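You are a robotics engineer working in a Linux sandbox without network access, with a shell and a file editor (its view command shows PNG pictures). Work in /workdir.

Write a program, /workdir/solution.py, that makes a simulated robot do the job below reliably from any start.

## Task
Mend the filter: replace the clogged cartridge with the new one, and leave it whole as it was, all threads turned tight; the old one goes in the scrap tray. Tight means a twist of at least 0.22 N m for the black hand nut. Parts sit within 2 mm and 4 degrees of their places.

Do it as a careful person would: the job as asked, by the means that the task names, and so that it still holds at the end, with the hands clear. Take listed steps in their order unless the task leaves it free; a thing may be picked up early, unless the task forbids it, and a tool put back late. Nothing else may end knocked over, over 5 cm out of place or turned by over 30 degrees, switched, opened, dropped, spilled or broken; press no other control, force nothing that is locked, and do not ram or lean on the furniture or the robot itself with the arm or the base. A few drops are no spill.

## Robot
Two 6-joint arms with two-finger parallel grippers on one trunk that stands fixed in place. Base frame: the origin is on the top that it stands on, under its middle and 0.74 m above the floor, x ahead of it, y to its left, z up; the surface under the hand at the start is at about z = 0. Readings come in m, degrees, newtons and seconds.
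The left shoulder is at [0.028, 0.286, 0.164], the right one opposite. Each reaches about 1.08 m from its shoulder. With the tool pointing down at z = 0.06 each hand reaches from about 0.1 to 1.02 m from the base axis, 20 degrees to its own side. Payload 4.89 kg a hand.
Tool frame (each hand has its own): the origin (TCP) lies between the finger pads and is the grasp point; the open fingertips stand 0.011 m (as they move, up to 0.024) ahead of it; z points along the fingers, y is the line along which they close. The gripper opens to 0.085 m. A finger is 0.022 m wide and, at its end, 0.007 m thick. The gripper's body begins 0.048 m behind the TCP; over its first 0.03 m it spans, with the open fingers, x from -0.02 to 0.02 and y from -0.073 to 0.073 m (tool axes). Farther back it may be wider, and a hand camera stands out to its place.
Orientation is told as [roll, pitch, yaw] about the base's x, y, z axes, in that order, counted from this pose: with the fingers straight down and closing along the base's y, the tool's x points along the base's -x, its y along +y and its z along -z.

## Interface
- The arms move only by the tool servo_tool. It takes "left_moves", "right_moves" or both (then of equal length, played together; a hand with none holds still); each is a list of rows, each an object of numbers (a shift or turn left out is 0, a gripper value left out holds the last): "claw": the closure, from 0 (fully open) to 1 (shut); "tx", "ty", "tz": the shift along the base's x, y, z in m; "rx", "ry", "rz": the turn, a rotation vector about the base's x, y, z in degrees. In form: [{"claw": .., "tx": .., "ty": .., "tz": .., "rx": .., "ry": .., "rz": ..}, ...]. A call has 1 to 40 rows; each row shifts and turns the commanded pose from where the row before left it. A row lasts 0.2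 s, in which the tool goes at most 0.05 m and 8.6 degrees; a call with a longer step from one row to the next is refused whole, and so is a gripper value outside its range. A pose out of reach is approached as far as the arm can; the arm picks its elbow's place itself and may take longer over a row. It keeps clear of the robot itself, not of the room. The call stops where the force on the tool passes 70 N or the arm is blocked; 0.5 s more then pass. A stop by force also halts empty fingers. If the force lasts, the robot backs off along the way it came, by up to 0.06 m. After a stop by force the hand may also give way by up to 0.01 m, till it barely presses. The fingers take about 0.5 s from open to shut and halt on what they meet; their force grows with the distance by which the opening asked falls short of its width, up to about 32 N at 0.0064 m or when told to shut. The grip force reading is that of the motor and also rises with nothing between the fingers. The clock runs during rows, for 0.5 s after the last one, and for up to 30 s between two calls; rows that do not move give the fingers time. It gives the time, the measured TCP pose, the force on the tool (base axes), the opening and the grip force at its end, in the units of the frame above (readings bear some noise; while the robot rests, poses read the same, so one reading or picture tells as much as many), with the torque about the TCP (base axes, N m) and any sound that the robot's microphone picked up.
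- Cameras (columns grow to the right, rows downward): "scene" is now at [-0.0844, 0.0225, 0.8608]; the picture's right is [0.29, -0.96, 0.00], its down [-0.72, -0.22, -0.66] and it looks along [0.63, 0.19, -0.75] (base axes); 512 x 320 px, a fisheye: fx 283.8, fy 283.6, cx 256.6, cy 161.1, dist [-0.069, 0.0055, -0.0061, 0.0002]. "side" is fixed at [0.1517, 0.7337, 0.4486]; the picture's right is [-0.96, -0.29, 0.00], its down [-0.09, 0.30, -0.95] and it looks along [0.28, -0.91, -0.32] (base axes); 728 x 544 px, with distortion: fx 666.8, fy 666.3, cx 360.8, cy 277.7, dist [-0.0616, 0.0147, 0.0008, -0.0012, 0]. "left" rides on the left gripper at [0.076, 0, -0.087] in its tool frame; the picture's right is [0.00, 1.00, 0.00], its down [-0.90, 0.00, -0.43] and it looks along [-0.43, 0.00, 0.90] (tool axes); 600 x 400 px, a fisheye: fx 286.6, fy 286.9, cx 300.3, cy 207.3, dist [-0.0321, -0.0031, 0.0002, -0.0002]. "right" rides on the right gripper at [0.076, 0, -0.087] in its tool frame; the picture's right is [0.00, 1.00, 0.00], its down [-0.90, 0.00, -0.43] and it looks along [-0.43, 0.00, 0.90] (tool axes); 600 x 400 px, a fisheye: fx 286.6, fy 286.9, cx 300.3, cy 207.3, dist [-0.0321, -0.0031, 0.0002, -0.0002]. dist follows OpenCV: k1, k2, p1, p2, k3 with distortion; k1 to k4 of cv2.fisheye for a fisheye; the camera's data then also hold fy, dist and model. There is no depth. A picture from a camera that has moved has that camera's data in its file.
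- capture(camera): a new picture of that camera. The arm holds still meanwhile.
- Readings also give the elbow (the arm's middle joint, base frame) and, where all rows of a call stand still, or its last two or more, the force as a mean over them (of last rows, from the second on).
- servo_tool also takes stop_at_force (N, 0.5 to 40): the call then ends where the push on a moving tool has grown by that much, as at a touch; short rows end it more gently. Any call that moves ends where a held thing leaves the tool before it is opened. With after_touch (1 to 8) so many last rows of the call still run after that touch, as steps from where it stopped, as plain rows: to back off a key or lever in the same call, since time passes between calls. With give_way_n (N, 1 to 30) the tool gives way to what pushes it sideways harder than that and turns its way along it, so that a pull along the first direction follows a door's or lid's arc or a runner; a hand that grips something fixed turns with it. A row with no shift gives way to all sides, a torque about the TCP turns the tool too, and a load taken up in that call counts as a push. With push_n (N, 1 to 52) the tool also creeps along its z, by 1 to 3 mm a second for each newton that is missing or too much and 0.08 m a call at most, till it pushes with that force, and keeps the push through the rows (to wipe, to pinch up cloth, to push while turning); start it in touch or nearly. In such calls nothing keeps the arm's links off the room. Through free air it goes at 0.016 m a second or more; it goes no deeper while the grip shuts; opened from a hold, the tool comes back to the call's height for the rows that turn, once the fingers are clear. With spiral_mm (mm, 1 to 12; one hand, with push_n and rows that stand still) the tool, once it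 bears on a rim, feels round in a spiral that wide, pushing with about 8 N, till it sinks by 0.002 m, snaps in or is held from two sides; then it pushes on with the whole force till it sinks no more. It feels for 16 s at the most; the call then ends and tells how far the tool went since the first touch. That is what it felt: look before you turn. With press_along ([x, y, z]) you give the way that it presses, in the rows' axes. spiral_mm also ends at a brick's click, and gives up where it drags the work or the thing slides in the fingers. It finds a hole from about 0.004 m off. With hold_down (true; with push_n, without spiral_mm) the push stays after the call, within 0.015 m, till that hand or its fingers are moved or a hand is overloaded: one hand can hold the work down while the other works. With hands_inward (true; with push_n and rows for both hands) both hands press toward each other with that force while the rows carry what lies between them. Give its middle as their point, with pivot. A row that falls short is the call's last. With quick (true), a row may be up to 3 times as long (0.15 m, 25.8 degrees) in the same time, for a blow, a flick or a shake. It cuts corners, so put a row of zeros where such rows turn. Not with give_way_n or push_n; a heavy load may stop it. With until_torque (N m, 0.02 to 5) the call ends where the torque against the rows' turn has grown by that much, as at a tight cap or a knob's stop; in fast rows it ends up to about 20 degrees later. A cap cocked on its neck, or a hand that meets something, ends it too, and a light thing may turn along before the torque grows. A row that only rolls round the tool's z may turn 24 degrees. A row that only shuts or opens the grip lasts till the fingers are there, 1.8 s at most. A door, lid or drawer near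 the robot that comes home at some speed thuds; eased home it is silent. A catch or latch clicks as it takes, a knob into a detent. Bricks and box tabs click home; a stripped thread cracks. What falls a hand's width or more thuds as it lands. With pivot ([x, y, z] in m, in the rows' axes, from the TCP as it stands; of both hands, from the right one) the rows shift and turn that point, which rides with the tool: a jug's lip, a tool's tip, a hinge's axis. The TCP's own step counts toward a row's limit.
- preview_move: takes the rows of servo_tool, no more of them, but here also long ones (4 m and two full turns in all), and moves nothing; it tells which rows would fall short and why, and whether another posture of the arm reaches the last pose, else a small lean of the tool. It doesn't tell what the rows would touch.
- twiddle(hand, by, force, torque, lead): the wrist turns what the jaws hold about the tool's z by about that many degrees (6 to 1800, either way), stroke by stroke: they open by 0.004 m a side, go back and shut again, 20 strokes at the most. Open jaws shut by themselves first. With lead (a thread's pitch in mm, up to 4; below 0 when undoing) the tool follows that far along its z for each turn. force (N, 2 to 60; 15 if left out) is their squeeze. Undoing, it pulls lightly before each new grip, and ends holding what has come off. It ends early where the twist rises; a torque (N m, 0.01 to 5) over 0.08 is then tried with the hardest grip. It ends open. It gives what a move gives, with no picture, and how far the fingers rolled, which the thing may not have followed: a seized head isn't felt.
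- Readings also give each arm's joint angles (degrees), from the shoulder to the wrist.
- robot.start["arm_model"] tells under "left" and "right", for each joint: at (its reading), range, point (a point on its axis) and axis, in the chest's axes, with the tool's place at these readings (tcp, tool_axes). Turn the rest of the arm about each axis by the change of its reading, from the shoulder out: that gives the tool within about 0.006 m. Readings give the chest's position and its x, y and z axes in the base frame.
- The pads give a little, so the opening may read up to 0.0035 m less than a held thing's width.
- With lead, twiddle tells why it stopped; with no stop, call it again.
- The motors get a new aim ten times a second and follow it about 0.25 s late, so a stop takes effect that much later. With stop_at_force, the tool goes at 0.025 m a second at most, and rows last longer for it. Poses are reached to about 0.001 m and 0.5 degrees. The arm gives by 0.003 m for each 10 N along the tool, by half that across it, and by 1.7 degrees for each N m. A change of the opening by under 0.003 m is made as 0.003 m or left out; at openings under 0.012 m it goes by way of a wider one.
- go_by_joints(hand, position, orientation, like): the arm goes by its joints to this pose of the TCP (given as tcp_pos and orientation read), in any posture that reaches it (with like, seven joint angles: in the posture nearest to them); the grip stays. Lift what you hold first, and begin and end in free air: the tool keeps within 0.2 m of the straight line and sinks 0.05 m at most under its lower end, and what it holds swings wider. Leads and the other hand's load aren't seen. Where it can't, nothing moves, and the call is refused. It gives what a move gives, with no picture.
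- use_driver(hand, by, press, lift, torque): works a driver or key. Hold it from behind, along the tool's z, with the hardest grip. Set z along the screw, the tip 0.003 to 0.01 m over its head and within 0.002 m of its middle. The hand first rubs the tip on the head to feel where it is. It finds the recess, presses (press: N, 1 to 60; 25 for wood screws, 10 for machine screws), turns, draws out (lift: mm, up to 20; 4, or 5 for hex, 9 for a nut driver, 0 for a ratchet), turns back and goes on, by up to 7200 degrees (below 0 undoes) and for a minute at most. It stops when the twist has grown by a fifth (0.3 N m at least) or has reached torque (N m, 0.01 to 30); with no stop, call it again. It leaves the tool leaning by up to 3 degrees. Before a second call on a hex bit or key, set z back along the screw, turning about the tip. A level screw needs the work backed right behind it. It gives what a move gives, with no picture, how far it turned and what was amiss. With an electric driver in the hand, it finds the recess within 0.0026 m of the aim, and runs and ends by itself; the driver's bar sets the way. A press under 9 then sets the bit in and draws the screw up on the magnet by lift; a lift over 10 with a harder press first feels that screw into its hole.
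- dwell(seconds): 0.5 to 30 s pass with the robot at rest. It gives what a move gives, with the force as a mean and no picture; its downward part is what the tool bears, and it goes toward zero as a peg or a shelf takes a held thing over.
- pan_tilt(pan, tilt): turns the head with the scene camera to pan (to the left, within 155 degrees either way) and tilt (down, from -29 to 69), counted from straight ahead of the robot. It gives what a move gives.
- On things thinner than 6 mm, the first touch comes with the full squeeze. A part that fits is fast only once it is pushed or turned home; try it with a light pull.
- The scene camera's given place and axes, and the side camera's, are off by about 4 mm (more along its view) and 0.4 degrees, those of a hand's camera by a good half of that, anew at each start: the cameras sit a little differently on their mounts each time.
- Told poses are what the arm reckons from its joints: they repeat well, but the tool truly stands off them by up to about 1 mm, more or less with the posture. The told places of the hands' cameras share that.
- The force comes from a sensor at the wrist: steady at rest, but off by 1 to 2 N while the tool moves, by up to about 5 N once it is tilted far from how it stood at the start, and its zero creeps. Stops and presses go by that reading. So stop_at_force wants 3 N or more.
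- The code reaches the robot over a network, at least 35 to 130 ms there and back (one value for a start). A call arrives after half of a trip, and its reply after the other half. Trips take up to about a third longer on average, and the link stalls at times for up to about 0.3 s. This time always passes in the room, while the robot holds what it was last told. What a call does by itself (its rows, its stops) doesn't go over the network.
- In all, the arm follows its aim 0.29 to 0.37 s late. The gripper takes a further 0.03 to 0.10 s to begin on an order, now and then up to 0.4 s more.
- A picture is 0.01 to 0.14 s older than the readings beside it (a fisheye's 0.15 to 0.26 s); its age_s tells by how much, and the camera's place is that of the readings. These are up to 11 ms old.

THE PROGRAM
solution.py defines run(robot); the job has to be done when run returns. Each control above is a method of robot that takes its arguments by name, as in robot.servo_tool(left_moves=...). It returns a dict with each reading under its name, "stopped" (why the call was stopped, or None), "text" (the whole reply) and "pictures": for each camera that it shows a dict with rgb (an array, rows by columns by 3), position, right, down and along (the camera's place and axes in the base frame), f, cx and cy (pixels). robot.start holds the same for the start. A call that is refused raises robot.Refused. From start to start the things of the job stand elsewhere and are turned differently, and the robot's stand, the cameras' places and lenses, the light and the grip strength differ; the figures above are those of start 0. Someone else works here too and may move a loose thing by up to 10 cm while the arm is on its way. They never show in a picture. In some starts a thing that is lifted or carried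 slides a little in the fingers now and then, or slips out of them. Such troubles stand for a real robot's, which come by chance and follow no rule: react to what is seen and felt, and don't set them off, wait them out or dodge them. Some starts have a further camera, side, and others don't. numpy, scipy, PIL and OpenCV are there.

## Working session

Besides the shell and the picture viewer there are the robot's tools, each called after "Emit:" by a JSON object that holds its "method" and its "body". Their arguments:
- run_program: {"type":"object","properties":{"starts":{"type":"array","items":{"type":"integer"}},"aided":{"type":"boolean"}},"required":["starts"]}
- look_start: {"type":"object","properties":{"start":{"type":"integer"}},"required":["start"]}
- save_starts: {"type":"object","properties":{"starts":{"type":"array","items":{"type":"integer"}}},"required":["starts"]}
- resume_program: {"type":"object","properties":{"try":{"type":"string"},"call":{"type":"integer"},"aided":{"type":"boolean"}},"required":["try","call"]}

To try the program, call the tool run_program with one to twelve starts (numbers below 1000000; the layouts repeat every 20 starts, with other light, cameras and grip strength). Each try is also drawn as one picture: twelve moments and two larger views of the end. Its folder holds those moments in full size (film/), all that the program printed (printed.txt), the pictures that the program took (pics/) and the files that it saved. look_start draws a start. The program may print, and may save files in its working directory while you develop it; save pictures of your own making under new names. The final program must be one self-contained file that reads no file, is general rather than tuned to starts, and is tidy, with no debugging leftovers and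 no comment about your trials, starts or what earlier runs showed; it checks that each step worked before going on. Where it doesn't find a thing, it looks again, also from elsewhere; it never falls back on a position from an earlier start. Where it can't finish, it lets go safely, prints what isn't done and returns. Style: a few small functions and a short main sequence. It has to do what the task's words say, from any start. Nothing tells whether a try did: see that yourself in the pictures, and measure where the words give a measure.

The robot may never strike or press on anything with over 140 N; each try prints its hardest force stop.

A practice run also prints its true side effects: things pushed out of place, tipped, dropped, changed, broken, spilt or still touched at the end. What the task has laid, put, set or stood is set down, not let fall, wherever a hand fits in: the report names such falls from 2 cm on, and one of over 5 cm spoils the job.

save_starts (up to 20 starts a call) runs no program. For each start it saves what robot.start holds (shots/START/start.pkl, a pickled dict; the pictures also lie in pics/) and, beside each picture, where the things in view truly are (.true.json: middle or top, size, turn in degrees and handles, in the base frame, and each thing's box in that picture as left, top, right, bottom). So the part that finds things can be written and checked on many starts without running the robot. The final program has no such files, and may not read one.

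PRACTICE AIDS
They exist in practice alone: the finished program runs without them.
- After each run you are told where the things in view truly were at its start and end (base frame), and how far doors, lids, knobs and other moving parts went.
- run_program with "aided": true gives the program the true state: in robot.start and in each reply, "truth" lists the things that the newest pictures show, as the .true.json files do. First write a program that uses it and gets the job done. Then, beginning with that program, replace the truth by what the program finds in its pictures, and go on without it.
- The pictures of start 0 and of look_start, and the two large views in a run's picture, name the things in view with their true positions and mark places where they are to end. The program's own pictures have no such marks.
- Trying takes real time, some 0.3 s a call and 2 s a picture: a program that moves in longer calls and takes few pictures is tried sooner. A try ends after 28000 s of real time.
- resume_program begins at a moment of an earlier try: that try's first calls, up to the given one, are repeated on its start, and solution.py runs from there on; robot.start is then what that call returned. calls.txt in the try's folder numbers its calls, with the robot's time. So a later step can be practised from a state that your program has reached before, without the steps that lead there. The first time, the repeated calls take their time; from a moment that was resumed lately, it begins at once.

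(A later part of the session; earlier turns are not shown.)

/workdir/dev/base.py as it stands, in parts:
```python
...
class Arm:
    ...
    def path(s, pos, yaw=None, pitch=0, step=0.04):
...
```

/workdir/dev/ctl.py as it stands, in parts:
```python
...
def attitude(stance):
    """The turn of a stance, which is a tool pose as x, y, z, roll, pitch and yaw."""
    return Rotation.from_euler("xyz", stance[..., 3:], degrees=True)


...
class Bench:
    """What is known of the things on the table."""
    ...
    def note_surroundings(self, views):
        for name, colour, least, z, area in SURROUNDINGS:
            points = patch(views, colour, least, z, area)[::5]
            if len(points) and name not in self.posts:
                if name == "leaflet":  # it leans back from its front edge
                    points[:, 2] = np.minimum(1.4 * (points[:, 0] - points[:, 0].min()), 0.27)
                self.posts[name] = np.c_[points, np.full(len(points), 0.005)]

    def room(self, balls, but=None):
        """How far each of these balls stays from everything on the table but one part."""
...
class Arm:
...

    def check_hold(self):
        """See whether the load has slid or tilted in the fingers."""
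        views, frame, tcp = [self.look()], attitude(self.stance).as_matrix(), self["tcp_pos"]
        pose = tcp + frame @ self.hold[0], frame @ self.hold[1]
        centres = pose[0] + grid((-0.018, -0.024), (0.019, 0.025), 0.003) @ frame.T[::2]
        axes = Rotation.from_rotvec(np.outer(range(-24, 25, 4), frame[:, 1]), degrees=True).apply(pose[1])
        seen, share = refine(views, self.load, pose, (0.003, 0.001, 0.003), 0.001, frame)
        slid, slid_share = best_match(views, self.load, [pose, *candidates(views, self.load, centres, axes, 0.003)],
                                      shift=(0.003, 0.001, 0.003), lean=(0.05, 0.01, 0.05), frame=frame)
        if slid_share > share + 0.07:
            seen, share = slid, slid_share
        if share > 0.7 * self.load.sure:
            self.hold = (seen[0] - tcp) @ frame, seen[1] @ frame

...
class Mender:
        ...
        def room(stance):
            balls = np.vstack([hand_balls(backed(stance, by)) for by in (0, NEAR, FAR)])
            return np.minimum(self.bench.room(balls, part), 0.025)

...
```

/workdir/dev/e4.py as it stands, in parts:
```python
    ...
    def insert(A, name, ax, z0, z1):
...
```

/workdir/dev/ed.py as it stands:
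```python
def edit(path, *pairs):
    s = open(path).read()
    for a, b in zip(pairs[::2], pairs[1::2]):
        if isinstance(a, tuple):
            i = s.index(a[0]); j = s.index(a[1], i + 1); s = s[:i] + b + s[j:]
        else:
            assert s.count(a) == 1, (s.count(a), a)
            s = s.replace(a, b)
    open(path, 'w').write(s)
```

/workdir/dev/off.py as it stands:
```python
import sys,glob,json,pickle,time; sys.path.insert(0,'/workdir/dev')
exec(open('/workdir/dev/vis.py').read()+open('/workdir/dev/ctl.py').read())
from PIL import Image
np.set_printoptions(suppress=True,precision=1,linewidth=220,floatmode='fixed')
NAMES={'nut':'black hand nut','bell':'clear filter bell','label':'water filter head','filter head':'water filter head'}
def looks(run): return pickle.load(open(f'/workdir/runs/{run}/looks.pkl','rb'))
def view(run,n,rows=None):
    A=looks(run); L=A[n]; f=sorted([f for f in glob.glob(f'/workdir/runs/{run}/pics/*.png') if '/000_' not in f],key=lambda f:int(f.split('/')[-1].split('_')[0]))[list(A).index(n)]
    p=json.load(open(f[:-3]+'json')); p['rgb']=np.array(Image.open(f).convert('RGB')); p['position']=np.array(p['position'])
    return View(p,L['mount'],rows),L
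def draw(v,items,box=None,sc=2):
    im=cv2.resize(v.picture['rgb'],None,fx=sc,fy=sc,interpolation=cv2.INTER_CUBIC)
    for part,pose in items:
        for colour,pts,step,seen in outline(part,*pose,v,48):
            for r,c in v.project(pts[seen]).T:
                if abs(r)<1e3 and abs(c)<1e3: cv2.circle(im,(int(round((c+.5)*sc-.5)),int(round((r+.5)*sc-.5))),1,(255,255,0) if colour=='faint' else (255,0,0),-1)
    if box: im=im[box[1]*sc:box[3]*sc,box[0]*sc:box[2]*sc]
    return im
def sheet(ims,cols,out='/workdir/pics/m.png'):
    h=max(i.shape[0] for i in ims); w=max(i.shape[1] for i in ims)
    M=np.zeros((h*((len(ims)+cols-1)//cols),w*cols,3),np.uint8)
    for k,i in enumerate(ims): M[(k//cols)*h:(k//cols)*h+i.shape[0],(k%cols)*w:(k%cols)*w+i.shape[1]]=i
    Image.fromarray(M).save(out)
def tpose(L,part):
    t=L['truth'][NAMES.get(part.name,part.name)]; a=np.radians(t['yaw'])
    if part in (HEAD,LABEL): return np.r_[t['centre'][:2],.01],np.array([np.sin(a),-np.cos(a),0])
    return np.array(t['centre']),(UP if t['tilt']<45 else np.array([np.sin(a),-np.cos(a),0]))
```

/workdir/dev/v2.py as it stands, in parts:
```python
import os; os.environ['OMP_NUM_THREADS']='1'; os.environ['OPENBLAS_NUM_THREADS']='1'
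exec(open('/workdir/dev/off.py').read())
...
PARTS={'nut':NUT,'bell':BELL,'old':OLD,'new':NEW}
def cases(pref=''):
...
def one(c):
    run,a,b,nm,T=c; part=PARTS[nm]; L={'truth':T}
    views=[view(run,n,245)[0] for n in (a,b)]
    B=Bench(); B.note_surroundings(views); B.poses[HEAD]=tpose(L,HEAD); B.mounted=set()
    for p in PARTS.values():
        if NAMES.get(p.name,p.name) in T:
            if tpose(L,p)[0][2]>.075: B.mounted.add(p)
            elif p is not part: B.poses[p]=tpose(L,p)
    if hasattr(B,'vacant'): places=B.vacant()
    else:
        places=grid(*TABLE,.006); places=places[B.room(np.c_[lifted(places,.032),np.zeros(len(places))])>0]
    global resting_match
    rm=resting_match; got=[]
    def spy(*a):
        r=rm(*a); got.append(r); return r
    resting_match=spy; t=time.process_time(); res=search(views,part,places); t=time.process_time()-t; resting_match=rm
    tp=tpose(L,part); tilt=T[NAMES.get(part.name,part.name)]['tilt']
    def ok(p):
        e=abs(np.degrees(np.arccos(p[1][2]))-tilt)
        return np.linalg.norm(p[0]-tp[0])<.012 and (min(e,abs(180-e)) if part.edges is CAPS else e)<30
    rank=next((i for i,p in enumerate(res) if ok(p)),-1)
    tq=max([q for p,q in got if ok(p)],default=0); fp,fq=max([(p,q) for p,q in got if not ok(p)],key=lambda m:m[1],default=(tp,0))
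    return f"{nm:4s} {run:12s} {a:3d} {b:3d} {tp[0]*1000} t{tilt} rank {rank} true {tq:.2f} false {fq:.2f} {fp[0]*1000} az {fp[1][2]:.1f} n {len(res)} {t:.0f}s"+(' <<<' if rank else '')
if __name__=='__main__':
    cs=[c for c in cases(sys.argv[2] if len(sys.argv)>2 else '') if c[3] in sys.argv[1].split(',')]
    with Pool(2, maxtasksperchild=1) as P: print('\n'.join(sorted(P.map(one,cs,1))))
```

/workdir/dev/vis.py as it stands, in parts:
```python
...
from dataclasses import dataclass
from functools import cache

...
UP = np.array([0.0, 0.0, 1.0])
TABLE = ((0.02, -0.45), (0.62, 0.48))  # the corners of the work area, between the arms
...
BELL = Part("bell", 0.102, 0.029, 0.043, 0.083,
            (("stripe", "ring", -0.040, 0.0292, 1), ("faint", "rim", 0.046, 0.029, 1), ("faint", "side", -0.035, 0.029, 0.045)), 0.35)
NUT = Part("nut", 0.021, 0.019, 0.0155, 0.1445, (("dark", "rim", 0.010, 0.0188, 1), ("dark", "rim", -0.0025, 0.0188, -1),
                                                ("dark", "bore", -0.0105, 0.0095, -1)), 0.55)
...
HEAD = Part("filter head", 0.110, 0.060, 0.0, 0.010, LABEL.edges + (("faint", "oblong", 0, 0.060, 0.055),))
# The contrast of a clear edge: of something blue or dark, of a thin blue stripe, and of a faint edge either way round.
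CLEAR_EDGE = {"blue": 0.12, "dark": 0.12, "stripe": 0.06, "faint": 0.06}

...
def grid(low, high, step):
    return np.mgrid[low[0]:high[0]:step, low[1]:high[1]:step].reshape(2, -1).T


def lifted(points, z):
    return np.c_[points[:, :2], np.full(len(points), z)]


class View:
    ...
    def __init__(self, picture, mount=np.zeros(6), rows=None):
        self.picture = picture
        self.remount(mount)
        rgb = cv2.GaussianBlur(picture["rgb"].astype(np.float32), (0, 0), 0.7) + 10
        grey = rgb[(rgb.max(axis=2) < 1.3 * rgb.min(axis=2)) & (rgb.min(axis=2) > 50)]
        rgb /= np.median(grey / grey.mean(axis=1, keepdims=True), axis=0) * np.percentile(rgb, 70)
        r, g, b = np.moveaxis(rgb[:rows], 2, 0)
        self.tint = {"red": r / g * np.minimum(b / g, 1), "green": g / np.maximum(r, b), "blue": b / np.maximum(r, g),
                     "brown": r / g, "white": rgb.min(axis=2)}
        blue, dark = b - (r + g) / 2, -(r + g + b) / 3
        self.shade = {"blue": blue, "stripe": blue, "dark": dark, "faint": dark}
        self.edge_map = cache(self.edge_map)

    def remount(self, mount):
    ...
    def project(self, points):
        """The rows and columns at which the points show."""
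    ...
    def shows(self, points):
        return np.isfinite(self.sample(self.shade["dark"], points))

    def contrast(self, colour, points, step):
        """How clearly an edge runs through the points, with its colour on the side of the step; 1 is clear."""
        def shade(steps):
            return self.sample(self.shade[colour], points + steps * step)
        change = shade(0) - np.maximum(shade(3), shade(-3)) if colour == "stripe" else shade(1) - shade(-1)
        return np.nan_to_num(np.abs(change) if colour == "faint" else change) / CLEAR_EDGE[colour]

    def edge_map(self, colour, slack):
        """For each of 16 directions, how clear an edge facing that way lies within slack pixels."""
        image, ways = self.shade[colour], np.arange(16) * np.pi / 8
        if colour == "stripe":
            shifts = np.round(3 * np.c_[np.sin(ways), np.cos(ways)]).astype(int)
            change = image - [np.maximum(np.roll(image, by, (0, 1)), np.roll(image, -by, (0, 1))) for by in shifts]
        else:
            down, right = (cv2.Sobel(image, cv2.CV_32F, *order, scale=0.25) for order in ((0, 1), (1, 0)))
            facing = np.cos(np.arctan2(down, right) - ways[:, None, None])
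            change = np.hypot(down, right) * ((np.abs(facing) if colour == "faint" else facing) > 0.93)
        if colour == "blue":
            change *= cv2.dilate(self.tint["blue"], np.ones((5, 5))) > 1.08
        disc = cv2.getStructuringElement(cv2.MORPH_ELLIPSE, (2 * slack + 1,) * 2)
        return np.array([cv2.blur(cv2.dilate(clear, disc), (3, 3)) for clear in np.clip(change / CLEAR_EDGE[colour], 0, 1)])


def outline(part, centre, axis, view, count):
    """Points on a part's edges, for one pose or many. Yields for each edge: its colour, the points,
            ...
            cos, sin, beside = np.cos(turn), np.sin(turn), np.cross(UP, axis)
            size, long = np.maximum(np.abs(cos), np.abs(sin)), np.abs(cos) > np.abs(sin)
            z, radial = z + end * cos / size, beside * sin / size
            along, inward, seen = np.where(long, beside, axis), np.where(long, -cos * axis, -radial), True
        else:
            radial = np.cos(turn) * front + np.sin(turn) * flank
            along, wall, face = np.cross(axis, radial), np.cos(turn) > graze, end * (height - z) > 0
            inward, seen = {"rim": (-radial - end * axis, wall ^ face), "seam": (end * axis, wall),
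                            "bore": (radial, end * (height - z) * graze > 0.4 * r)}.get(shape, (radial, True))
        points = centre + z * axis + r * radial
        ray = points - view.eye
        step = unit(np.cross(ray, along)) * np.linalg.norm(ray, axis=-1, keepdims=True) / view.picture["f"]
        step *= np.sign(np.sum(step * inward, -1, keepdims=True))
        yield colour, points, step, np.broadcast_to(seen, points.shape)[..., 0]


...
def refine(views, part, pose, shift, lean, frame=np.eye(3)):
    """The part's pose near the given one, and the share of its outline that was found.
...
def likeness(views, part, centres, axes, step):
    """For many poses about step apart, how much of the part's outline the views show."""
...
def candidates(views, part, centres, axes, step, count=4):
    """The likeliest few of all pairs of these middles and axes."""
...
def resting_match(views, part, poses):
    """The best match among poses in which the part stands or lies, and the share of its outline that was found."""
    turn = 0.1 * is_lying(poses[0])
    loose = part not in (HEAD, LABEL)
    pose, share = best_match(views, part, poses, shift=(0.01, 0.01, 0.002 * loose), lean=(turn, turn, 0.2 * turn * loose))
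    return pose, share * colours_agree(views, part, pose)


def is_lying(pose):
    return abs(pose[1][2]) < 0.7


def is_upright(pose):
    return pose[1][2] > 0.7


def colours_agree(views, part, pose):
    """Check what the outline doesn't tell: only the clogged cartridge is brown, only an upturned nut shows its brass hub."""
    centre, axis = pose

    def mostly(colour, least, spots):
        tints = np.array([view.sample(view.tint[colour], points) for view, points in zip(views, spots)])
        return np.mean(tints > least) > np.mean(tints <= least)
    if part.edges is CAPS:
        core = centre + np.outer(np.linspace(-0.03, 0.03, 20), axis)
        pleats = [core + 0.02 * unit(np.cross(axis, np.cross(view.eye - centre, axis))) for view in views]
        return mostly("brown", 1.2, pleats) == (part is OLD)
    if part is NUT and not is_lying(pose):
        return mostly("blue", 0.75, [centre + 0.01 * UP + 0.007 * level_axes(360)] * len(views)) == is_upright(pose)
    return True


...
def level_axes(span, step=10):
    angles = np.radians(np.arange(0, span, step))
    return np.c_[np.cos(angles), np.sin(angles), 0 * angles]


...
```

```bash
cd /workdir && cat > dev/v3.py <<'EOF'
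exec(open('/workdir/dev/off.py').read())
ims=[]
for run,ns in (('015_start17',(152,155)),('015_start11',(192,195)),('015_start13',(157,160)),('015_start6',(158,161)),('008_start18',(150,153)),('015_start14',(175,178))):
    for n in ns:
        v,L=view(run,n); p=tpose(L,BELL); r,c=v.project(p[0]).astype(int); r=max(r,45); c=min(max(c,55),545)
        ims.append(draw(v,[],(c-55,r-45,c+55,r+45),3))
sheet(ims,4)
EOF
python3 dev/v3.py
```

```text
(no output)
```

View /workdir/pics/m.png

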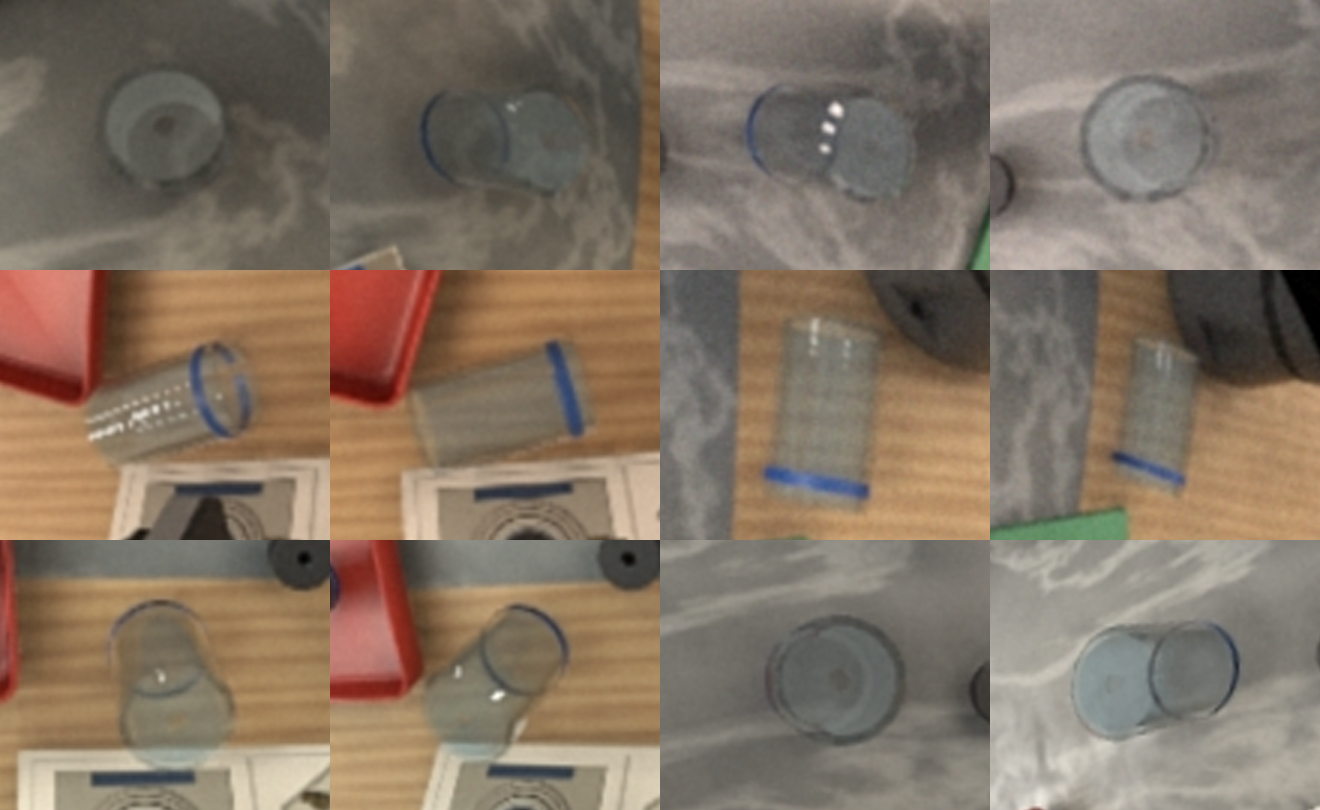

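```bash
cd /workdir && cat > dev/v3.py <<'EOF'
exec(open('/workdir/dev/off.py').read())
ims=[]
for run,ns in (('015_start17',(152,155)),('015_start11',(192,195)),('015_start13',(157,160)),('015_start14',(175,178))):
    for n in ns:
        v,L=view(run,n,245)
        rgb=cv2.GaussianBlur(v.picture['rgb'][:245].astype(np.float32),(0,0),1.0)+10
        r,g,b=np.moveaxis(rgb,2,0); c=np.log(b/r); c-=np.median(c[:60,200:400])*0
        gx=cv2.Sobel(c,cv2.CV_32F,1,0,scale=.25); gy=cv2.Sobel(c,cv2.CV_32F,0,1,scale=.25)
        ims.append(np.repeat(np.uint8(np.clip(np.hypot(gx,gy)/0.06*255,0,255))[...,None],3,2))
sheet(ims,2)
EOF
python3 dev/v3.py
```

```text
(no output)
```

View /workdir/pics/m.png

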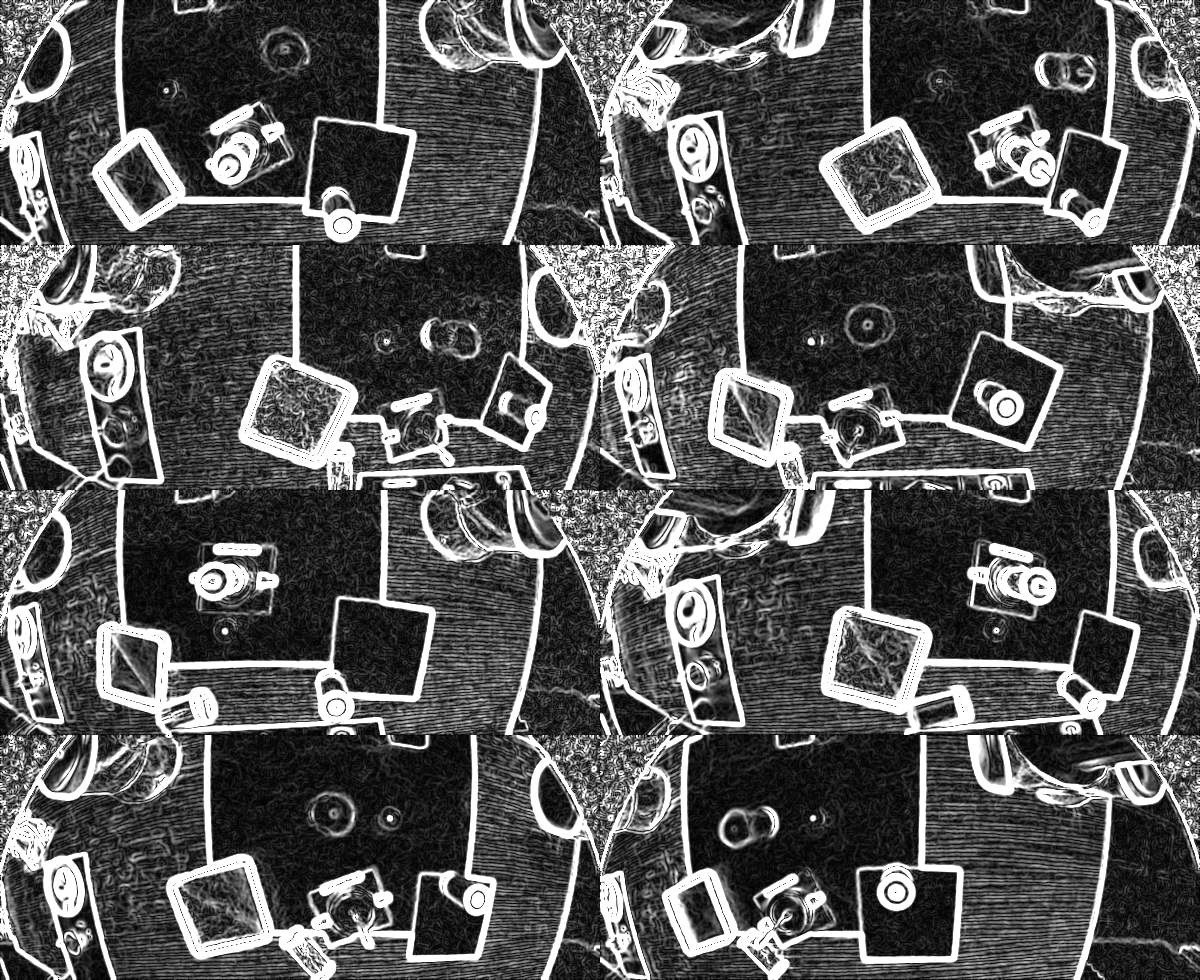

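```bash
cd /workdir && cp dev/vis.py dev/vis_015.py && cp dev/ctl.py dev/ctl_015.py && python3 - <<'EOF'
import sys; sys.path.insert(0,'dev')
from ed import edit
edit('dev/vis.py',
'''        blue, dark = b - (r + g) / 2, -(r + g + b) / 3
        self.shade = {"blue": blue, "stripe": blue, "dark": dark, "faint": dark}
        self.edge_map = cache(self.edge_map)
''','''        blue, dark, misty = b - (r + g) / 2, -rgb[:rows].max(axis=2), cv2.GaussianBlur(np.log(b / r), (0, 0), 0.7)
        self.shade = {"blue": blue, "stripe": blue, "dark": dark, "faint": -(r + g + b) / 3, "misty": misty}
''',
'    def edge_map(','    @lru_cache(maxsize=6)\n    def edge_map(',
'import cache','import lru_cache',
'"faint": 0.06}','"faint": 0.06, "misty": 0.04}',
'''                            "bore": (radial, end * (height - z) * graze > 0.4 * r)}.get(shape, (radial, True))''',
'''                            "bore": (radial, end * (height - z) * graze > 0.4 * r),
                            "ring": (radial, r * np.abs(np.cos(turn) / graze - 1) > OBL * np.abs(height - z))}[shape]''',
'UP = np','OBL = 0\nUP = np')
EOF
cat > dev/v4.py <<'EOF'
import os; os.environ['OMP_NUM_THREADS']='1'; os.environ['OPENBLAS_NUM_THREADS']='1'
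exec(open('/workdir/dev/off.py').read())
import dataclasses
ST=BELL.edges[0]
VAR={'old':(0,BELL.edges),
 'misty':(0.2,(ST,("misty","rim",0.046,0.029,1),("misty","side",-0.035,0.029,0.045))),
 'misty2':(0.2,(ST,("misty","rim",0.049,0.028,1),("misty","side",-0.035,0.029,0.045))),
 'both':(0.2,(ST,("misty","rim",0.049,0.028,1),("faint","rim",0.046,0.029,1),("misty","side",-0.035,0.029,0.045))),
 'mix':(0.2,(ST,("misty","rim",0.049,0.028,1),("faint","side",-0.035,0.029,0.045))),
}
R={}
rng=np.random.default_rng(0)
for run in sorted(os.listdir('runs')):
    if not os.path.exists(f'runs/{run}/looks.pkl'): continue
    A=looks(run); cnt={}
    for n,L in A.items():
        t=L['truth'].get('clear filter bell')
        if not t or 'survey' in L['by']: continue
        p=tpose(L,BELL); d=np.linalg.norm(p[0][:2]-L['stance'][:2])
        if L['load']=='bell' and 'check_hold' in L['by']: kind='held'
        elif p[0][2]<.06 and d<.01 and t['tilt']<5: kind='grasp' if L['stance'][2]<.11 else 'near' if L['stance'][2]<.15 else 'far'
        else: continue
        cnt[kind]=cnt.get(kind,0)+1
        if cnt[kind]>2: continue
        v,_=view(run,n); q=(p[0]+np.r_[rng.normal(0,.0007,2),0],UP)
        for k,(OBL,e) in VAR.items():
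            B=dataclasses.replace(BELL,edges=e)
            if kind=='held':
                fr=attitude(L['stance']).as_matrix(); p=(L['stance'][:3]+fr@L['hold'][0],fr@L['hold'][1])
                s,sh=refine([v],B,p,(0.003,0.001,0.003),0.001,fr)
            else: s,sh=resting_match([v],B,[q])
            R.setdefault((kind,k),[]).append([sh,*(attitude(L['stance']).inv().apply(s[0]-p[0])*1000)])
np.set_printoptions(precision=2)
for k in sorted(R):
    a=np.array(R[k]); print(k,len(a),'share',np.percentile(a[:,0],[0,10,50]),'err',a[:,1:].mean(0),a[:,1:].std(0))
EOF
time python3 dev/v4.py
```

```text
('far', 'both') 11 share [0.31 0.44 0.59] err [ 1.61  0.10 -2.74] [1.38 0.96 2.04]
('far', 'misty') 11 share [0.30 0.31 0.54] err [ 1.34  0.39 -4.10] [1.84 1.16 2.19]
('far', 'misty2') 11 share [0.29 0.35 0.51] err [ 0.84  0.52 -3.25] [2.13 1.33 2.27]
('far', 'mix') 11 share [0.55 0.56 0.70] err [ 0.69  0.10 -3.27] [1.35 0.63 2.37]
('far', 'old') 11 share [0.57 0.59 0.63] err [ 0.92  0.16 -0.48] [0.86 0.53 0.67]
('grasp', 'both') 11 share [0.31 0.36 0.44] err [ 1.50  0.24 -1.08] [1.19 0.76 0.90]
('grasp', 'misty') 11 share [0.30 0.31 0.45] err [ 1.51  0.22 -0.38] [1.02 0.64 0.73]
('grasp', 'misty2') 11 share [0.33 0.37 0.41] err [ 1.89  0.28 -2.31] [0.97 0.74 0.43]
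('grasp', 'mix') 11 share [0.46 0.53 0.61] err [ 1.38  0.09 -1.82] [1.33 0.61 0.48]
('grasp', 'old') 11 share [0.63 0.64 0.70] err [0.97 0.15 0.63] [1.19 0.58 0.46]
('held', 'both') 27 share [0.26 0.34 0.46] err [ 0.98  0.00 -1.50] [0.95 0.68 1.40]
('held', 'misty') 27 share [0.28 0.32 0.53] err [ 0.66  0.15 -0.44] [0.66 0.62 0.78]
('held', 'misty2') 27 share [0.25 0.34 0.50] err [ 1.33  0.07 -2.55] [0.86 0.67 1.26]
('held', 'mix') 27 share [0.39 0.49 0.61] err [ 0.51  0.02 -1.74] [0.85 0.62 1.32]
('held', 'old') 27 share [0.42 0.53 0.65] err [0.25 0.08 0.20] [0.62 0.64 0.58]
('near', 'both') 19 share [0.33 0.37 0.47] err [ 1.25  0.16 -1.48] [1.24 0.74 1.29]
('near', 'misty') 19 share [0.29 0.33 0.45] err [ 1.69  0.21 -1.81] [1.55 0.76 1.54]
('near', 'misty2') 19 share [0.25 0.37 0.44] err [ 1.65  0.34 -2.92] [1.51 0.83 1.40]
('near', 'mix') 19 share [0.48 0.54 0.63] err [ 1.26 -0.04 -2.55] [1.55 0.66 1.09]
('near', 'old') 19 share [0.60 0.61 0.66] err [ 0.97 -0.11  0.27] [1.28 0.66 0.47]
real	0m8.665s
user	0m8.544s
sys	0m0.072s
```

```bash
cd /workdir && diff dev/vis.py dev/vis_015.py; diff dev/ctl.py dev/ctl_015.py | head; cat > dev/v5.py <<'EOF'
exec(open('/workdir/dev/v2.py').read().split("def one")[0])
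import dataclasses
OBL=0.15
M=dataclasses.replace(BELL,edges=(BELL.edges[0],("misty","rim",0.046,0.029,1),("misty","side",-0.035,0.029,0.045)))
def bluer(views,p):
    out=[]
    for v in views:
        for colour,pts,step,seen in list(outline(M,*p,v,32))[1:]:
            s=seen&v.shows(pts); out+=list(v.contrast('misty',pts[s],3*step[s])>1)
    return np.mean(out) if out else 0
def one(c):
    run,a,b,nm,T=c; part=BELL; L={'truth':T}
    views=[view(run,n,245)[0] for n in (a,b)]
    B=Bench(); B.note_surroundings(views); B.poses[HEAD]=tpose(L,HEAD)
    for p in PARTS.values():
        if NAMES.get(p.name,p.name) in T and tpose(L,p)[0][2]<.075 and p is not part: B.poses[p]=tpose(L,p)
    places=grid(*TABLE,.006); places=places[B.room(np.c_[lifted(places,.032),np.zeros(len(places))])>0]
    tp=tpose(L,part); tilt=T['clear filter bell']['tilt']
    if not any(v.shows(tp[0][None]*[1,1,0])[0] for v in views): return ''
    got=[]
    for z,axes in [(.055,UP[None]),(.055,-UP[None]),(.032,level_axes(360))]:
        for pose in candidates(views,M,lifted(places,z),axes,.006):
            p,q=resting_match(views,BELL,[pose])
            ok=np.linalg.norm(p[0]-tp[0])<.012 and abs(np.degrees(np.arccos(p[1][2]))-tilt)<30
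            got.append((q,bluer(views,p),ok,p))
    got.sort(key=lambda g:-g[0]*g[1])
    return f"{run:12s} {a:3d} t{tilt} "+' | '.join(f"{'T' if g[2] else 'f'} {g[0]:.2f} {g[1]:.2f}" for g in got[:5])
if __name__=='__main__':
    cs=[c for c in cases() if c[3]=='bell']
    with Pool(2,maxtasksperchild=1) as P: print('\n'.join(filter(None,P.map(one,cs,1))))
EOF
time timeout 500 python3 dev/v5.py
```

```text
4c4
< from functools import lru_cache
---
> from functools import cache
12d11
< OBL = 0
41c40
< CLEAR_EDGE = {"blue": 0.12, "dark": 0.12, "stripe": 0.06, "faint": 0.06, "misty": 0.04}
---
> CLEAR_EDGE = {"blue": 0.12, "dark": 0.12, "stripe": 0.06, "faint": 0.06}
68,69c67,69
<         blue, dark, misty = b - (r + g) / 2, -rgb[:rows].max(axis=2), cv2.GaussianBlur(np.log(b / r), (0, 0), 0.7)
<         self.shade = {"blue": blue, "stripe": blue, "dark": dark, "faint": -(r + g + b) / 3, "misty": misty}
---
>         blue, dark = b - (r + g) / 2, -(r + g + b) / 3
>         self.shade = {"blue": blue, "stripe": blue, "dark": dark, "faint": dark}
>         self.edge_map = cache(self.edge_map)
98d97
<     @lru_cache(maxsize=6)
139,140c138
<                             "bore": (radial, end * (height - z) * graze > 0.4 * r),
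<                             "ring": (radial, r * np.abs(np.cos(turn) / graze - 1) > OBL * np.abs(height - z))}[shape]
---
>                             "bore": (radial, end * (height - z) * graze > 0.4 * r)}.get(shape, (radial, True))
008_start1   153 t0 T 0.71 0.75 | f 0.46 0.60 | f 0.43 0.60 | f 0.38 0.62 | f 0.33 0.69
008_start18  150 t0 T 0.57 0.85 | f 0.42 1.00 | f 0.43 0.75 | f 0.36 0.81 | f 0.38 0.67
008_start25  165 t0 T 0.75 0.88 | f 0.62 0.60 | f 0.41 0.83 | f 0.43 0.73 | f 0.43 0.67
010_start2   137 t0 T 0.78 0.84 | f 0.53 0.85 | f 0.45 0.77 | f 0.56 0.60 | f 0.50 0.63
014_start24  207 t0 T 0.63 0.88 | f 0.54 0.96 | f 0.43 0.98 | f 0.37 0.63 | f 0.54 0.42
015_start11  192 t0 T 0.60 0.92 | f 0.53 0.98 | f 0.50 0.83 | f 0.44 0.81 | f 0.51 0.67
015_start13  157 t90 T 0.72 0.75 | f 0.45 0.92 | T 0.42 0.83 | f 0.38 0.76 | f 0.44 0.65
015_start13  315 t0 T 0.66 0.87 | f 0.48 0.96 | f 0.30 0.81 | f 0.40 0.60 | f 0.38 0.59
015_start14  175 t0 T 0.64 0.73 | f 0.52 0.68 | f 0.46 0.62 | f 0.48 0.58 | f 0.35 0.77
015_start17  152 t0 f 0.59 0.68 | f 0.47 0.73 | f 0.42 0.62 | f 0.38 0.63 | f 0.31 0.74
015_start19  180 t0 T 0.67 0.87 | f 0.56 0.89 | f 0.59 0.55 | f 0.31 0.70 | f 0.51 0.42
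015_start19  196 t0 T 0.61 0.54 | f 0.41 0.74 | f 0.51 0.59 | f 0.35 0.77 | f 0.49 0.44
015_start3   183 t0 T 0.69 0.75 | f 0.51 0.96 | f 0.61 0.63 | f 0.41 0.70 | f 0.36 0.70
015_start6   158 t90 T 0.73 0.95 | T 0.52 1.00 | f 0.59 0.45 | f 0.57 0.45 | f 0.36 0.64
015_start9   187 t0 f 0.52 1.00 | T 0.57 0.75 | f 0.52 0.79 | f 0.52 0.70 | f 0.49 0.59
real	1m23.144s
user	2m26.526s
sys	0m8.175s
```

```bash
cd /workdir && cat > dev/v6.py <<'EOF'
exec(open('/workdir/dev/v5.py').read().split("def one(c):\n")[0])
ims=[]
for c in cases('015'):
    run,a,b,nm,T=c
    if nm!='bell' or (run,a) not in (('015_start17',152),('015_start9',187),('015_start11',192)): continue
    L={'truth':T}; views=[view(run,n,245)[0] for n in (a,b)]
    B=Bench(); B.note_surroundings(views); B.poses[HEAD]=tpose(L,HEAD)
    for p in PARTS.values():
        if NAMES.get(p.name,p.name) in T and tpose(L,p)[0][2]<.075 and p is not BELL: B.poses[p]=tpose(L,p)
    places=grid(*TABLE,.006); places=places[B.room(np.c_[lifted(places,.032),np.zeros(len(places))])>0]
    tp=tpose(L,BELL); P=lifted(places,.055); s=likeness(views,M,P,UP,.006)
    cs=list(candidates(views,M,P,UP[None],.006))
    print(run,'true',round(s[np.linalg.norm(P-tp[0],axis=1)<.008].max(),2),[(p[0]*1000,round(s[np.argmin(np.linalg.norm(P-p[0],axis=1))],2)) for p in cs])
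    ims+=[draw(v,[(BELL,p) for p in cs],(0,0,600,245),1) for v in views]
sheet(ims,2)
EOF
python3 dev/v6.py
```

```text
015_start11 true 0.77 [(array([182.0, 102.0,  55.0]), np.float64(0.77)), (array([380.0, -78.0,  55.0]), np.float64(0.53)), (array([320.0, 240.0,  55.0]), np.float64(0.52)), (array([ 230.0, -216.0,   55.0]), np.float64(0.52))]
015_start17 true 0.77 [(array([140.0, 120.0,  55.0]), np.float64(0.77)), (array([350.0, 180.0,  55.0]), np.float64(0.48)), (array([242.0,  66.0,  55.0]), np.float64(0.48)), (array([  68.0, -450.0,   55.0]), np.float64(0.46))]
015_start9 true 0.8 [(array([116.0, 120.0,  55.0]), np.float64(0.8)), (array([200.0, -48.0,  55.0]), np.float64(0.49)), (array([206.0, -90.0,  55.0]), np.float64(0.49)), (array([230.0, 174.0,  55.0]), np.float64(0.49))]
```

View /workdir/pics/m.png

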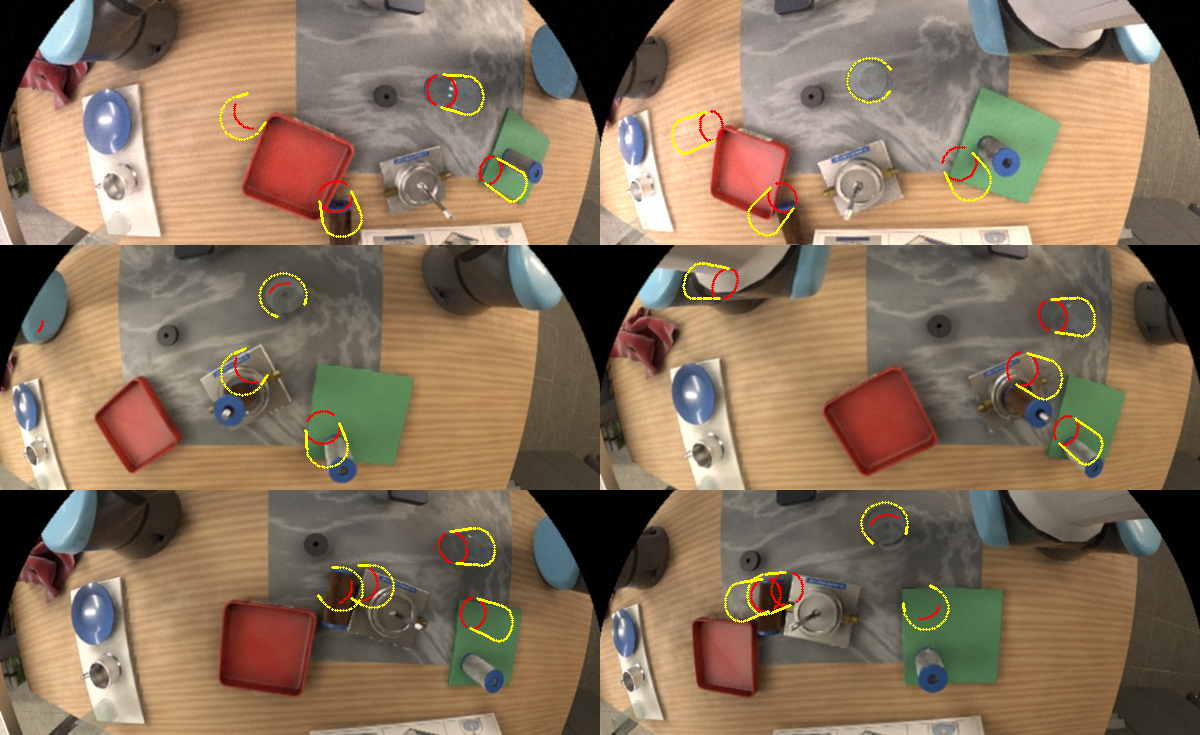

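```bash
cd /workdir && python3 - <<'EOF'
import sys; sys.path.insert(0,'dev')
from ed import edit
edit('dev/vis.py',
'OBL = 0\n','',
'> OBL *','> 0.15 *',
'''("faint", "rim", 0.046, 0.029, 1), ("faint", "side",''','''("misty", "rim", 0.046, 0.029, 1), ("misty", "side",''',
'''        def shade(steps):
''','''        if colour == "misty":  # the tint tells where clear plastic is, but its edges are sharper in brightness
            colour = "faint"

        def shade(steps):
''',
'''# The contrast of a clear edge: of something blue or dark, of a thin blue stripe, and of a faint edge either way round.''',
'''# The contrast of a clear edge: of something blue or dark, a thin blue stripe, a faint edge either way round, clear plastic.''',
'''    return pose, share * colours_agree(views, part, pose)''',
'''    return pose, np.sqrt(share * likeness(views, part, pose[0][None], pose[1], 0.003)[0]) * colours_agree(views, part, pose)''',
'''and the share of its outline that was found."""
    turn =''','''and how well it matches, from 0 to 1."""
    turn =''',
'''    if part is NUT and not is_lying(pose):
        return mostly("blue", 0.75, [centre + 0.01 * UP + 0.007 * level_axes(360)] * len(views)) == is_upright(pose)
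''','''    if part is NUT and is_lying(pose):
        tread = [centre + 0.004 * axis + np.outer(np.linspace(-0.012, 0.012, 9), np.cross(UP, axis)) + 0.012 * UP] * len(views)
        return mostly("blue", 0.75, tread) and not mostly("white", 0.7, tread)
    if part is NUT:
        return mostly("blue", 0.75, [centre + 0.01 * UP + 0.007 * level_axes(360)] * len(views)) == is_upright(pose)
''')
edit('dev/v2.py',"    global resting_match\n","    if not any(v.shows(tpose(L,part)[0][None]*[1,1,0])[0] for v in views): return ''\n    global resting_match\n",
"{fp[0]*1000}","{(fp[0]*1000).round()}", "sorted(P.map(one,cs,1))","sorted(filter(None,P.map(one,cs,1)))")
EOF
time timeout 570 python3 dev/v2.py nut,bell,old,new 01
```

```text
bell 010_start2   137 140 [ 400. -121.   51.] t0 rank 0 true 0.81 false 0.55 [ 400. -121.   51.] az -1.0 n 9 12s
bell 014_start24  207 210 [377. -59.  51.] t0 rank 0 true 0.71 false 0.52 [377. -59.  52.] az -1.0 n 9 11s
bell 015_start11  192 195 [181. 100.  51.] t0 rank 0 true 0.67 false 0.51 [466. 338.  31.] az -0.0 n 10 11s
bell 015_start13  157 160 [419. -72.  29.] t90 rank 0 true 0.80 false 0.56 [388.   2.  30.] az 0.0 n 8 10s
bell 015_start13  315 318 [379.   2.  51.] t0 rank 0 true 0.74 false 0.55 [378.   1.  51.] az -1.0 n 9 11s
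bell 015_start14  175 178 [180. -99.  51.] t0 rank 0 true 0.62 false 0.50 [  52. -360.   28.] az 0.0 n 9 11s
bell 015_start17  152 155 [140. 121.  51.] t0 rank 0 true 0.52 false 0.50 [ 50. 366.  26.] az -0.0 n 10 10s
bell 015_start19  180 183 [399. 102.  51.] t0 rank 0 true 0.74 false 0.59 [399. 103.  49.] az -1.0 n 11 10s
bell 015_start19  196 199 [399. 102.  51.] t0 rank 0 true 0.58 false 0.49 [201.  68.  31.] az 0.0 n 9 9s
bell 015_start3   183 186 [120. 119.  51.] t0 rank 0 true 0.69 false 0.59 [119. 118.  56.] az -1.0 n 11 9s
bell 015_start6   158 161 [175. 316.  29.] t90 rank 0 true 0.82 false 0.58 [178. 339.  28.] az -0.0 n 9 10s
bell 015_start9   187 190 [119. 122.  51.] t0 rank 0 true 0.63 false 0.52 [119. 120.  58.] az -1.0 n 10 10s
new  010_start2     6   9 [373.0  81.0  57.0] t0 rank 0 true 0.76 false 0.39 [456.0 149.0  25.0] az -0.0 n 3 2s
new  010_start21    6   9 [271. 211.  57.] t0 rank 0 true 0.77 false 0.30 [441.  -6.  28.] az -0.0 n 1 2s
new  010_start24    6   9 [215. 195.  57.] t0 rank 0 true 0.81 false 0.40 [127.  12.  12.] az 0.0 n 2 2s
new  010_start25    6   9 [141. 197.  21.] t90 rank 0 true 0.90 false 0.39 [119. 110.  21.] az 0.0 n 2 3s
new  010_start28    6   9 [248.  99.  21.] t90 rank 0 true 0.80 false 0.38 [236.   7.  27.] az -0.1 n 2 2s
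new  010_start30    6   9 [205. 255.  20.] t90 rank 0 true 0.84 false 0.46 [117. 258.  23.] az 0.0 n 2 2s
new  014_start2     6   9 [373.  81.  57.] t0 rank 0 true 0.79 false 0.40 [456. 149.  25.] az -0.0 n 3 2s
new  014_start24    6   9 [215. 195.  57.] t0 rank 0 true 0.81 false 0.39 [124.   1.  12.] az 0.0 n 2 3s
new  014_start24  230 233 [140. 140.  21.] t90 rank 0 true 0.90 false 0.57 [ 51. 159.  24.] az -0.2 n 2 3s
new  014_start25    6   9 [141. 197.  21.] t90 rank 0 true 0.90 false 0.39 [119. 110.  21.] az 0.0 n 2 3s
new  014_start45    6   9 [141. 197.  21.] t90 rank 0 true 0.85 false 0.38 [236.  73.  19.] az 0.0 n 2 3s
new  015_start11    6   9 [289. 292.  57.] t0 rank 0 true 0.79 false 0.32 [308. 419.  23.] az -0.0 n 1 3s
new  015_start11  306 309 [245. 159.  21.] t90 rank 0 true 0.84 false 0.38 [234.  69.  20.] az -0.0 n 2 2s
new  015_start11  369 372 [160. -98.  20.] t90 rank 0 true 0.78 false 0.41 [162.  -9.  25.] az 0.1 n 2 3s
new  015_start13    6   9 [371. 191.  57.] t0 rank 0 true 0.83 false 0.48 [99. 42. 23.] az -0.0 n 3 2s
new  015_start14    6   9 [284. 135.  57.] t0 rank 0 true 0.82 false 0.34 [246. -77.  15.] az -0.0 n 1 2s
new  015_start14  289 292 [317.  83.  30.] t89 rank 0 true 0.91 false 0.43 [249. -84.  14.] az 0.1 n 3 2s
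new  015_start17    6   9 [386. 204.  57.] t0 rank 0 true 0.85 false 0.37 [208.  -2.  13.] az 0.1 n 2 2s
new  015_start17  189 192 [386. 204.  57.] t0 rank 0 true 0.77 false 0.69 [209.  -0.  17.] az -0.0 n 3 2s
new  015_start19    6   9 [397. 263.  57.] t0 rank 0 true 0.81 false 0.42 [153.  83.  16.] az 0.0 n 3 2s
new  015_start19  196 199 [397. 263.  57.] t0 rank 0 true 0.77 false 0.40 [247.  16.  49.] az 1.0 n 4 2s
new  015_start3     6   9 [320. 246.  57.] t0 rank 0 true 0.84 false 0.48 [166.  30.  25.] az 0.0 n 3 2s
new  015_start3   201 204 [320. 246.  57.] t0 rank 0 true 0.80 false 0.43 [ 320. -106.   24.] az -0.0 n 3 2s
new  015_start6     6   9 [314. 240.  57.] t0 rank 0 true 0.82 false 0.27 [325. 264.  25.] az 0.0 n 1 2s
new  015_start9     6   9 [329. 186.  57.] t0 rank 0 true 0.82 false 0.42 [157.  30.  15.] az 0.0 n 2 2s
new  015_start9   195 198 [329. 186.  57.] t0 rank 0 true 0.81 false 0.50 [ 221. -102.   24.] az 0.0 n 3 2s
nut  010_start2   137 140 [400.0 -21.0  11.0] t0 rank 0 true 1.00 false 0.73 [403.0 -20.0  14.0] az 0.1 n 3 11s
nut  014_start24  207 210 [358.  40.  11.] t0 rank 0 true 1.00 false 0.88 [ 219. -163.   22.] az -0.1 n 5 10s
nut  014_start25  147 150 [64. 34. 11.] t180 rank 0 true 0.82 false 0.56 [ 405. -459.   16.] az 1.0 n 4 10s
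nut  015_start11  192 195 [201.   0.  11.] t0 rank 0 true 0.99 false 0.67 [468. 322.  18.] az 1.0 n 3 10s
nut  015_start11  686 689 [252.  43.  11.] t0 rank 0 true 0.99 false 0.77 [481. 292.  16.] az 1.0 n 3 12s
nut  015_start13  124 127 [276.  16.  11.] t0 rank 1 true 0.94 false 0.97 [ 249. -172.   17.] az 0.1 n 4 13s <<<
nut  015_start14  175 178 [180.   1.  11.] t0 rank 0 true 1.00 false 0.75 [302. -74.  23.] az 0.0 n 5 12s
nut  015_start14  436 439 [ 329. -186.   11.] t0 rank 2 true 0.60 false 0.72 [303. -77.  19.] az -0.1 n 5 10s <<<
nut  015_start17  152 155 [182. -81.  11.] t0 rank 0 true 1.00 false 0.67 [ 121. -405.   22.] az 0.0 n 5 10s
nut  015_start19  180 183 [399.   0.  11.] t0 rank 0 true 1.00 false 0.70 [402.   1.  14.] az 0.1 n 2 10s
nut  015_start19  196 199 [399.   0.  11.] t0 rank 0 true 0.99 false 0.65 [522. 320.  13.] az 1.0 n 4 9s
nut  015_start3   183 186 [ 161. -101.   11.] t0 rank 0 true 0.97 false 0.74 [121. 397.  23.] az 0.0 n 3 10s
nut  015_start6   158 161 [179. -59.  11.] t0 rank 0 true 0.99 false 0.69 [ 128. -394.   23.] az -0.0 n 4 9s
nut  015_start9   187 190 [ 140. -119.   11.] t0 rank 0 true 0.98 false 0.76 [123. 402.  23.] az 0.0 n 5 10s
old  010_start24  256 259 [ 290. -220.   51.] t0 rank 0 true 0.74 false 0.25 [ 19. 237.  51.] az 1.0 n 1 2s
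old  010_start24  535 538 [ 290. -220.   51.] t0 rank 0 true 0.78 false 0.00 [ 182. -132.   51.] az 1.0 n 1 2s
old  014_start24  207 210 [ 290. -219.   51.] t0 rank 0 true 0.80 false 0.00 [26. 91. 51.] az 1.0 n 1 3s
old  015_start11  192 195 [438. -65.  20.] t90 rank 0 true 0.68 false 0.41 [350. -77.  22.] az 0.0 n 2 3s
old  015_start11  306 309 [ 329. -144.   51.] t0 rank 0 true 0.74 false 0.00 [  15. -106.   51.] az 1.0 n 1 3s
old  015_start13  315 318 [ 336. -189.   51.] t0 rank 0 true 0.76 false 0.00 [  30. -105.   51.] az 1.0 n 1 2s
old  015_start14  175 178 [ 422. -126.   21.] t90 rank 0 true 0.89 false 0.53 [480. -55.  26.] az 0.0 n 2 2s
old  015_start14  289 292 [ 337. -279.   51.] t0 rank 0 true 0.78 false 0.00 [  21. -107.   51.] az 1.0 n 1 2s
old  015_start17  360 363 [ 379. -196.   25.] t90 rank 0 true 0.92 false 0.23 [443. 286.  52.] az 1.0 n 1 3s
old  015_start17  368 371 [ 379. -196.   25.] t90 rank 0 true 0.92 false 0.46 [ 297. -234.   26.] az -0.1 n 2 2s
old  015_start19  329 332 [338.  22.  25.] t96 rank 0 true 0.76 false 0.00 [447. 290.  51.] az 1.0 n 1 3s
old  015_start19  337 340 [338.  22.  25.] t96 rank 0 true 0.94 false 0.00 [ 151. -270.   51.] az 1.0 n 1 2s
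old  015_start3   183 186 [234. -92.  20.] t90 rank 0 true 0.95 false 0.54 [233. -77.  18.] az -0.0 n 2 3s
old  015_start3   201 204 [234. -92.  20.] t90 rank 0 true 0.80 false 0.00 [151. 259.  51.] az 1.0 n 1 2s
old  015_start9   187 190 [226. -81.  21.] t90 rank 0 true 0.94 false 0.00 [ 21. -86.  51.] az 1.0 n 1 2s
old  015_start9   195 198 [226. -81.  21.] t90 rank 0 true 0.80 false 0.27 [140. 287.  52.] az 1.0 n 1 2s
real	3m33.970s
user	6m25.443s
sys	0m30.114s
```

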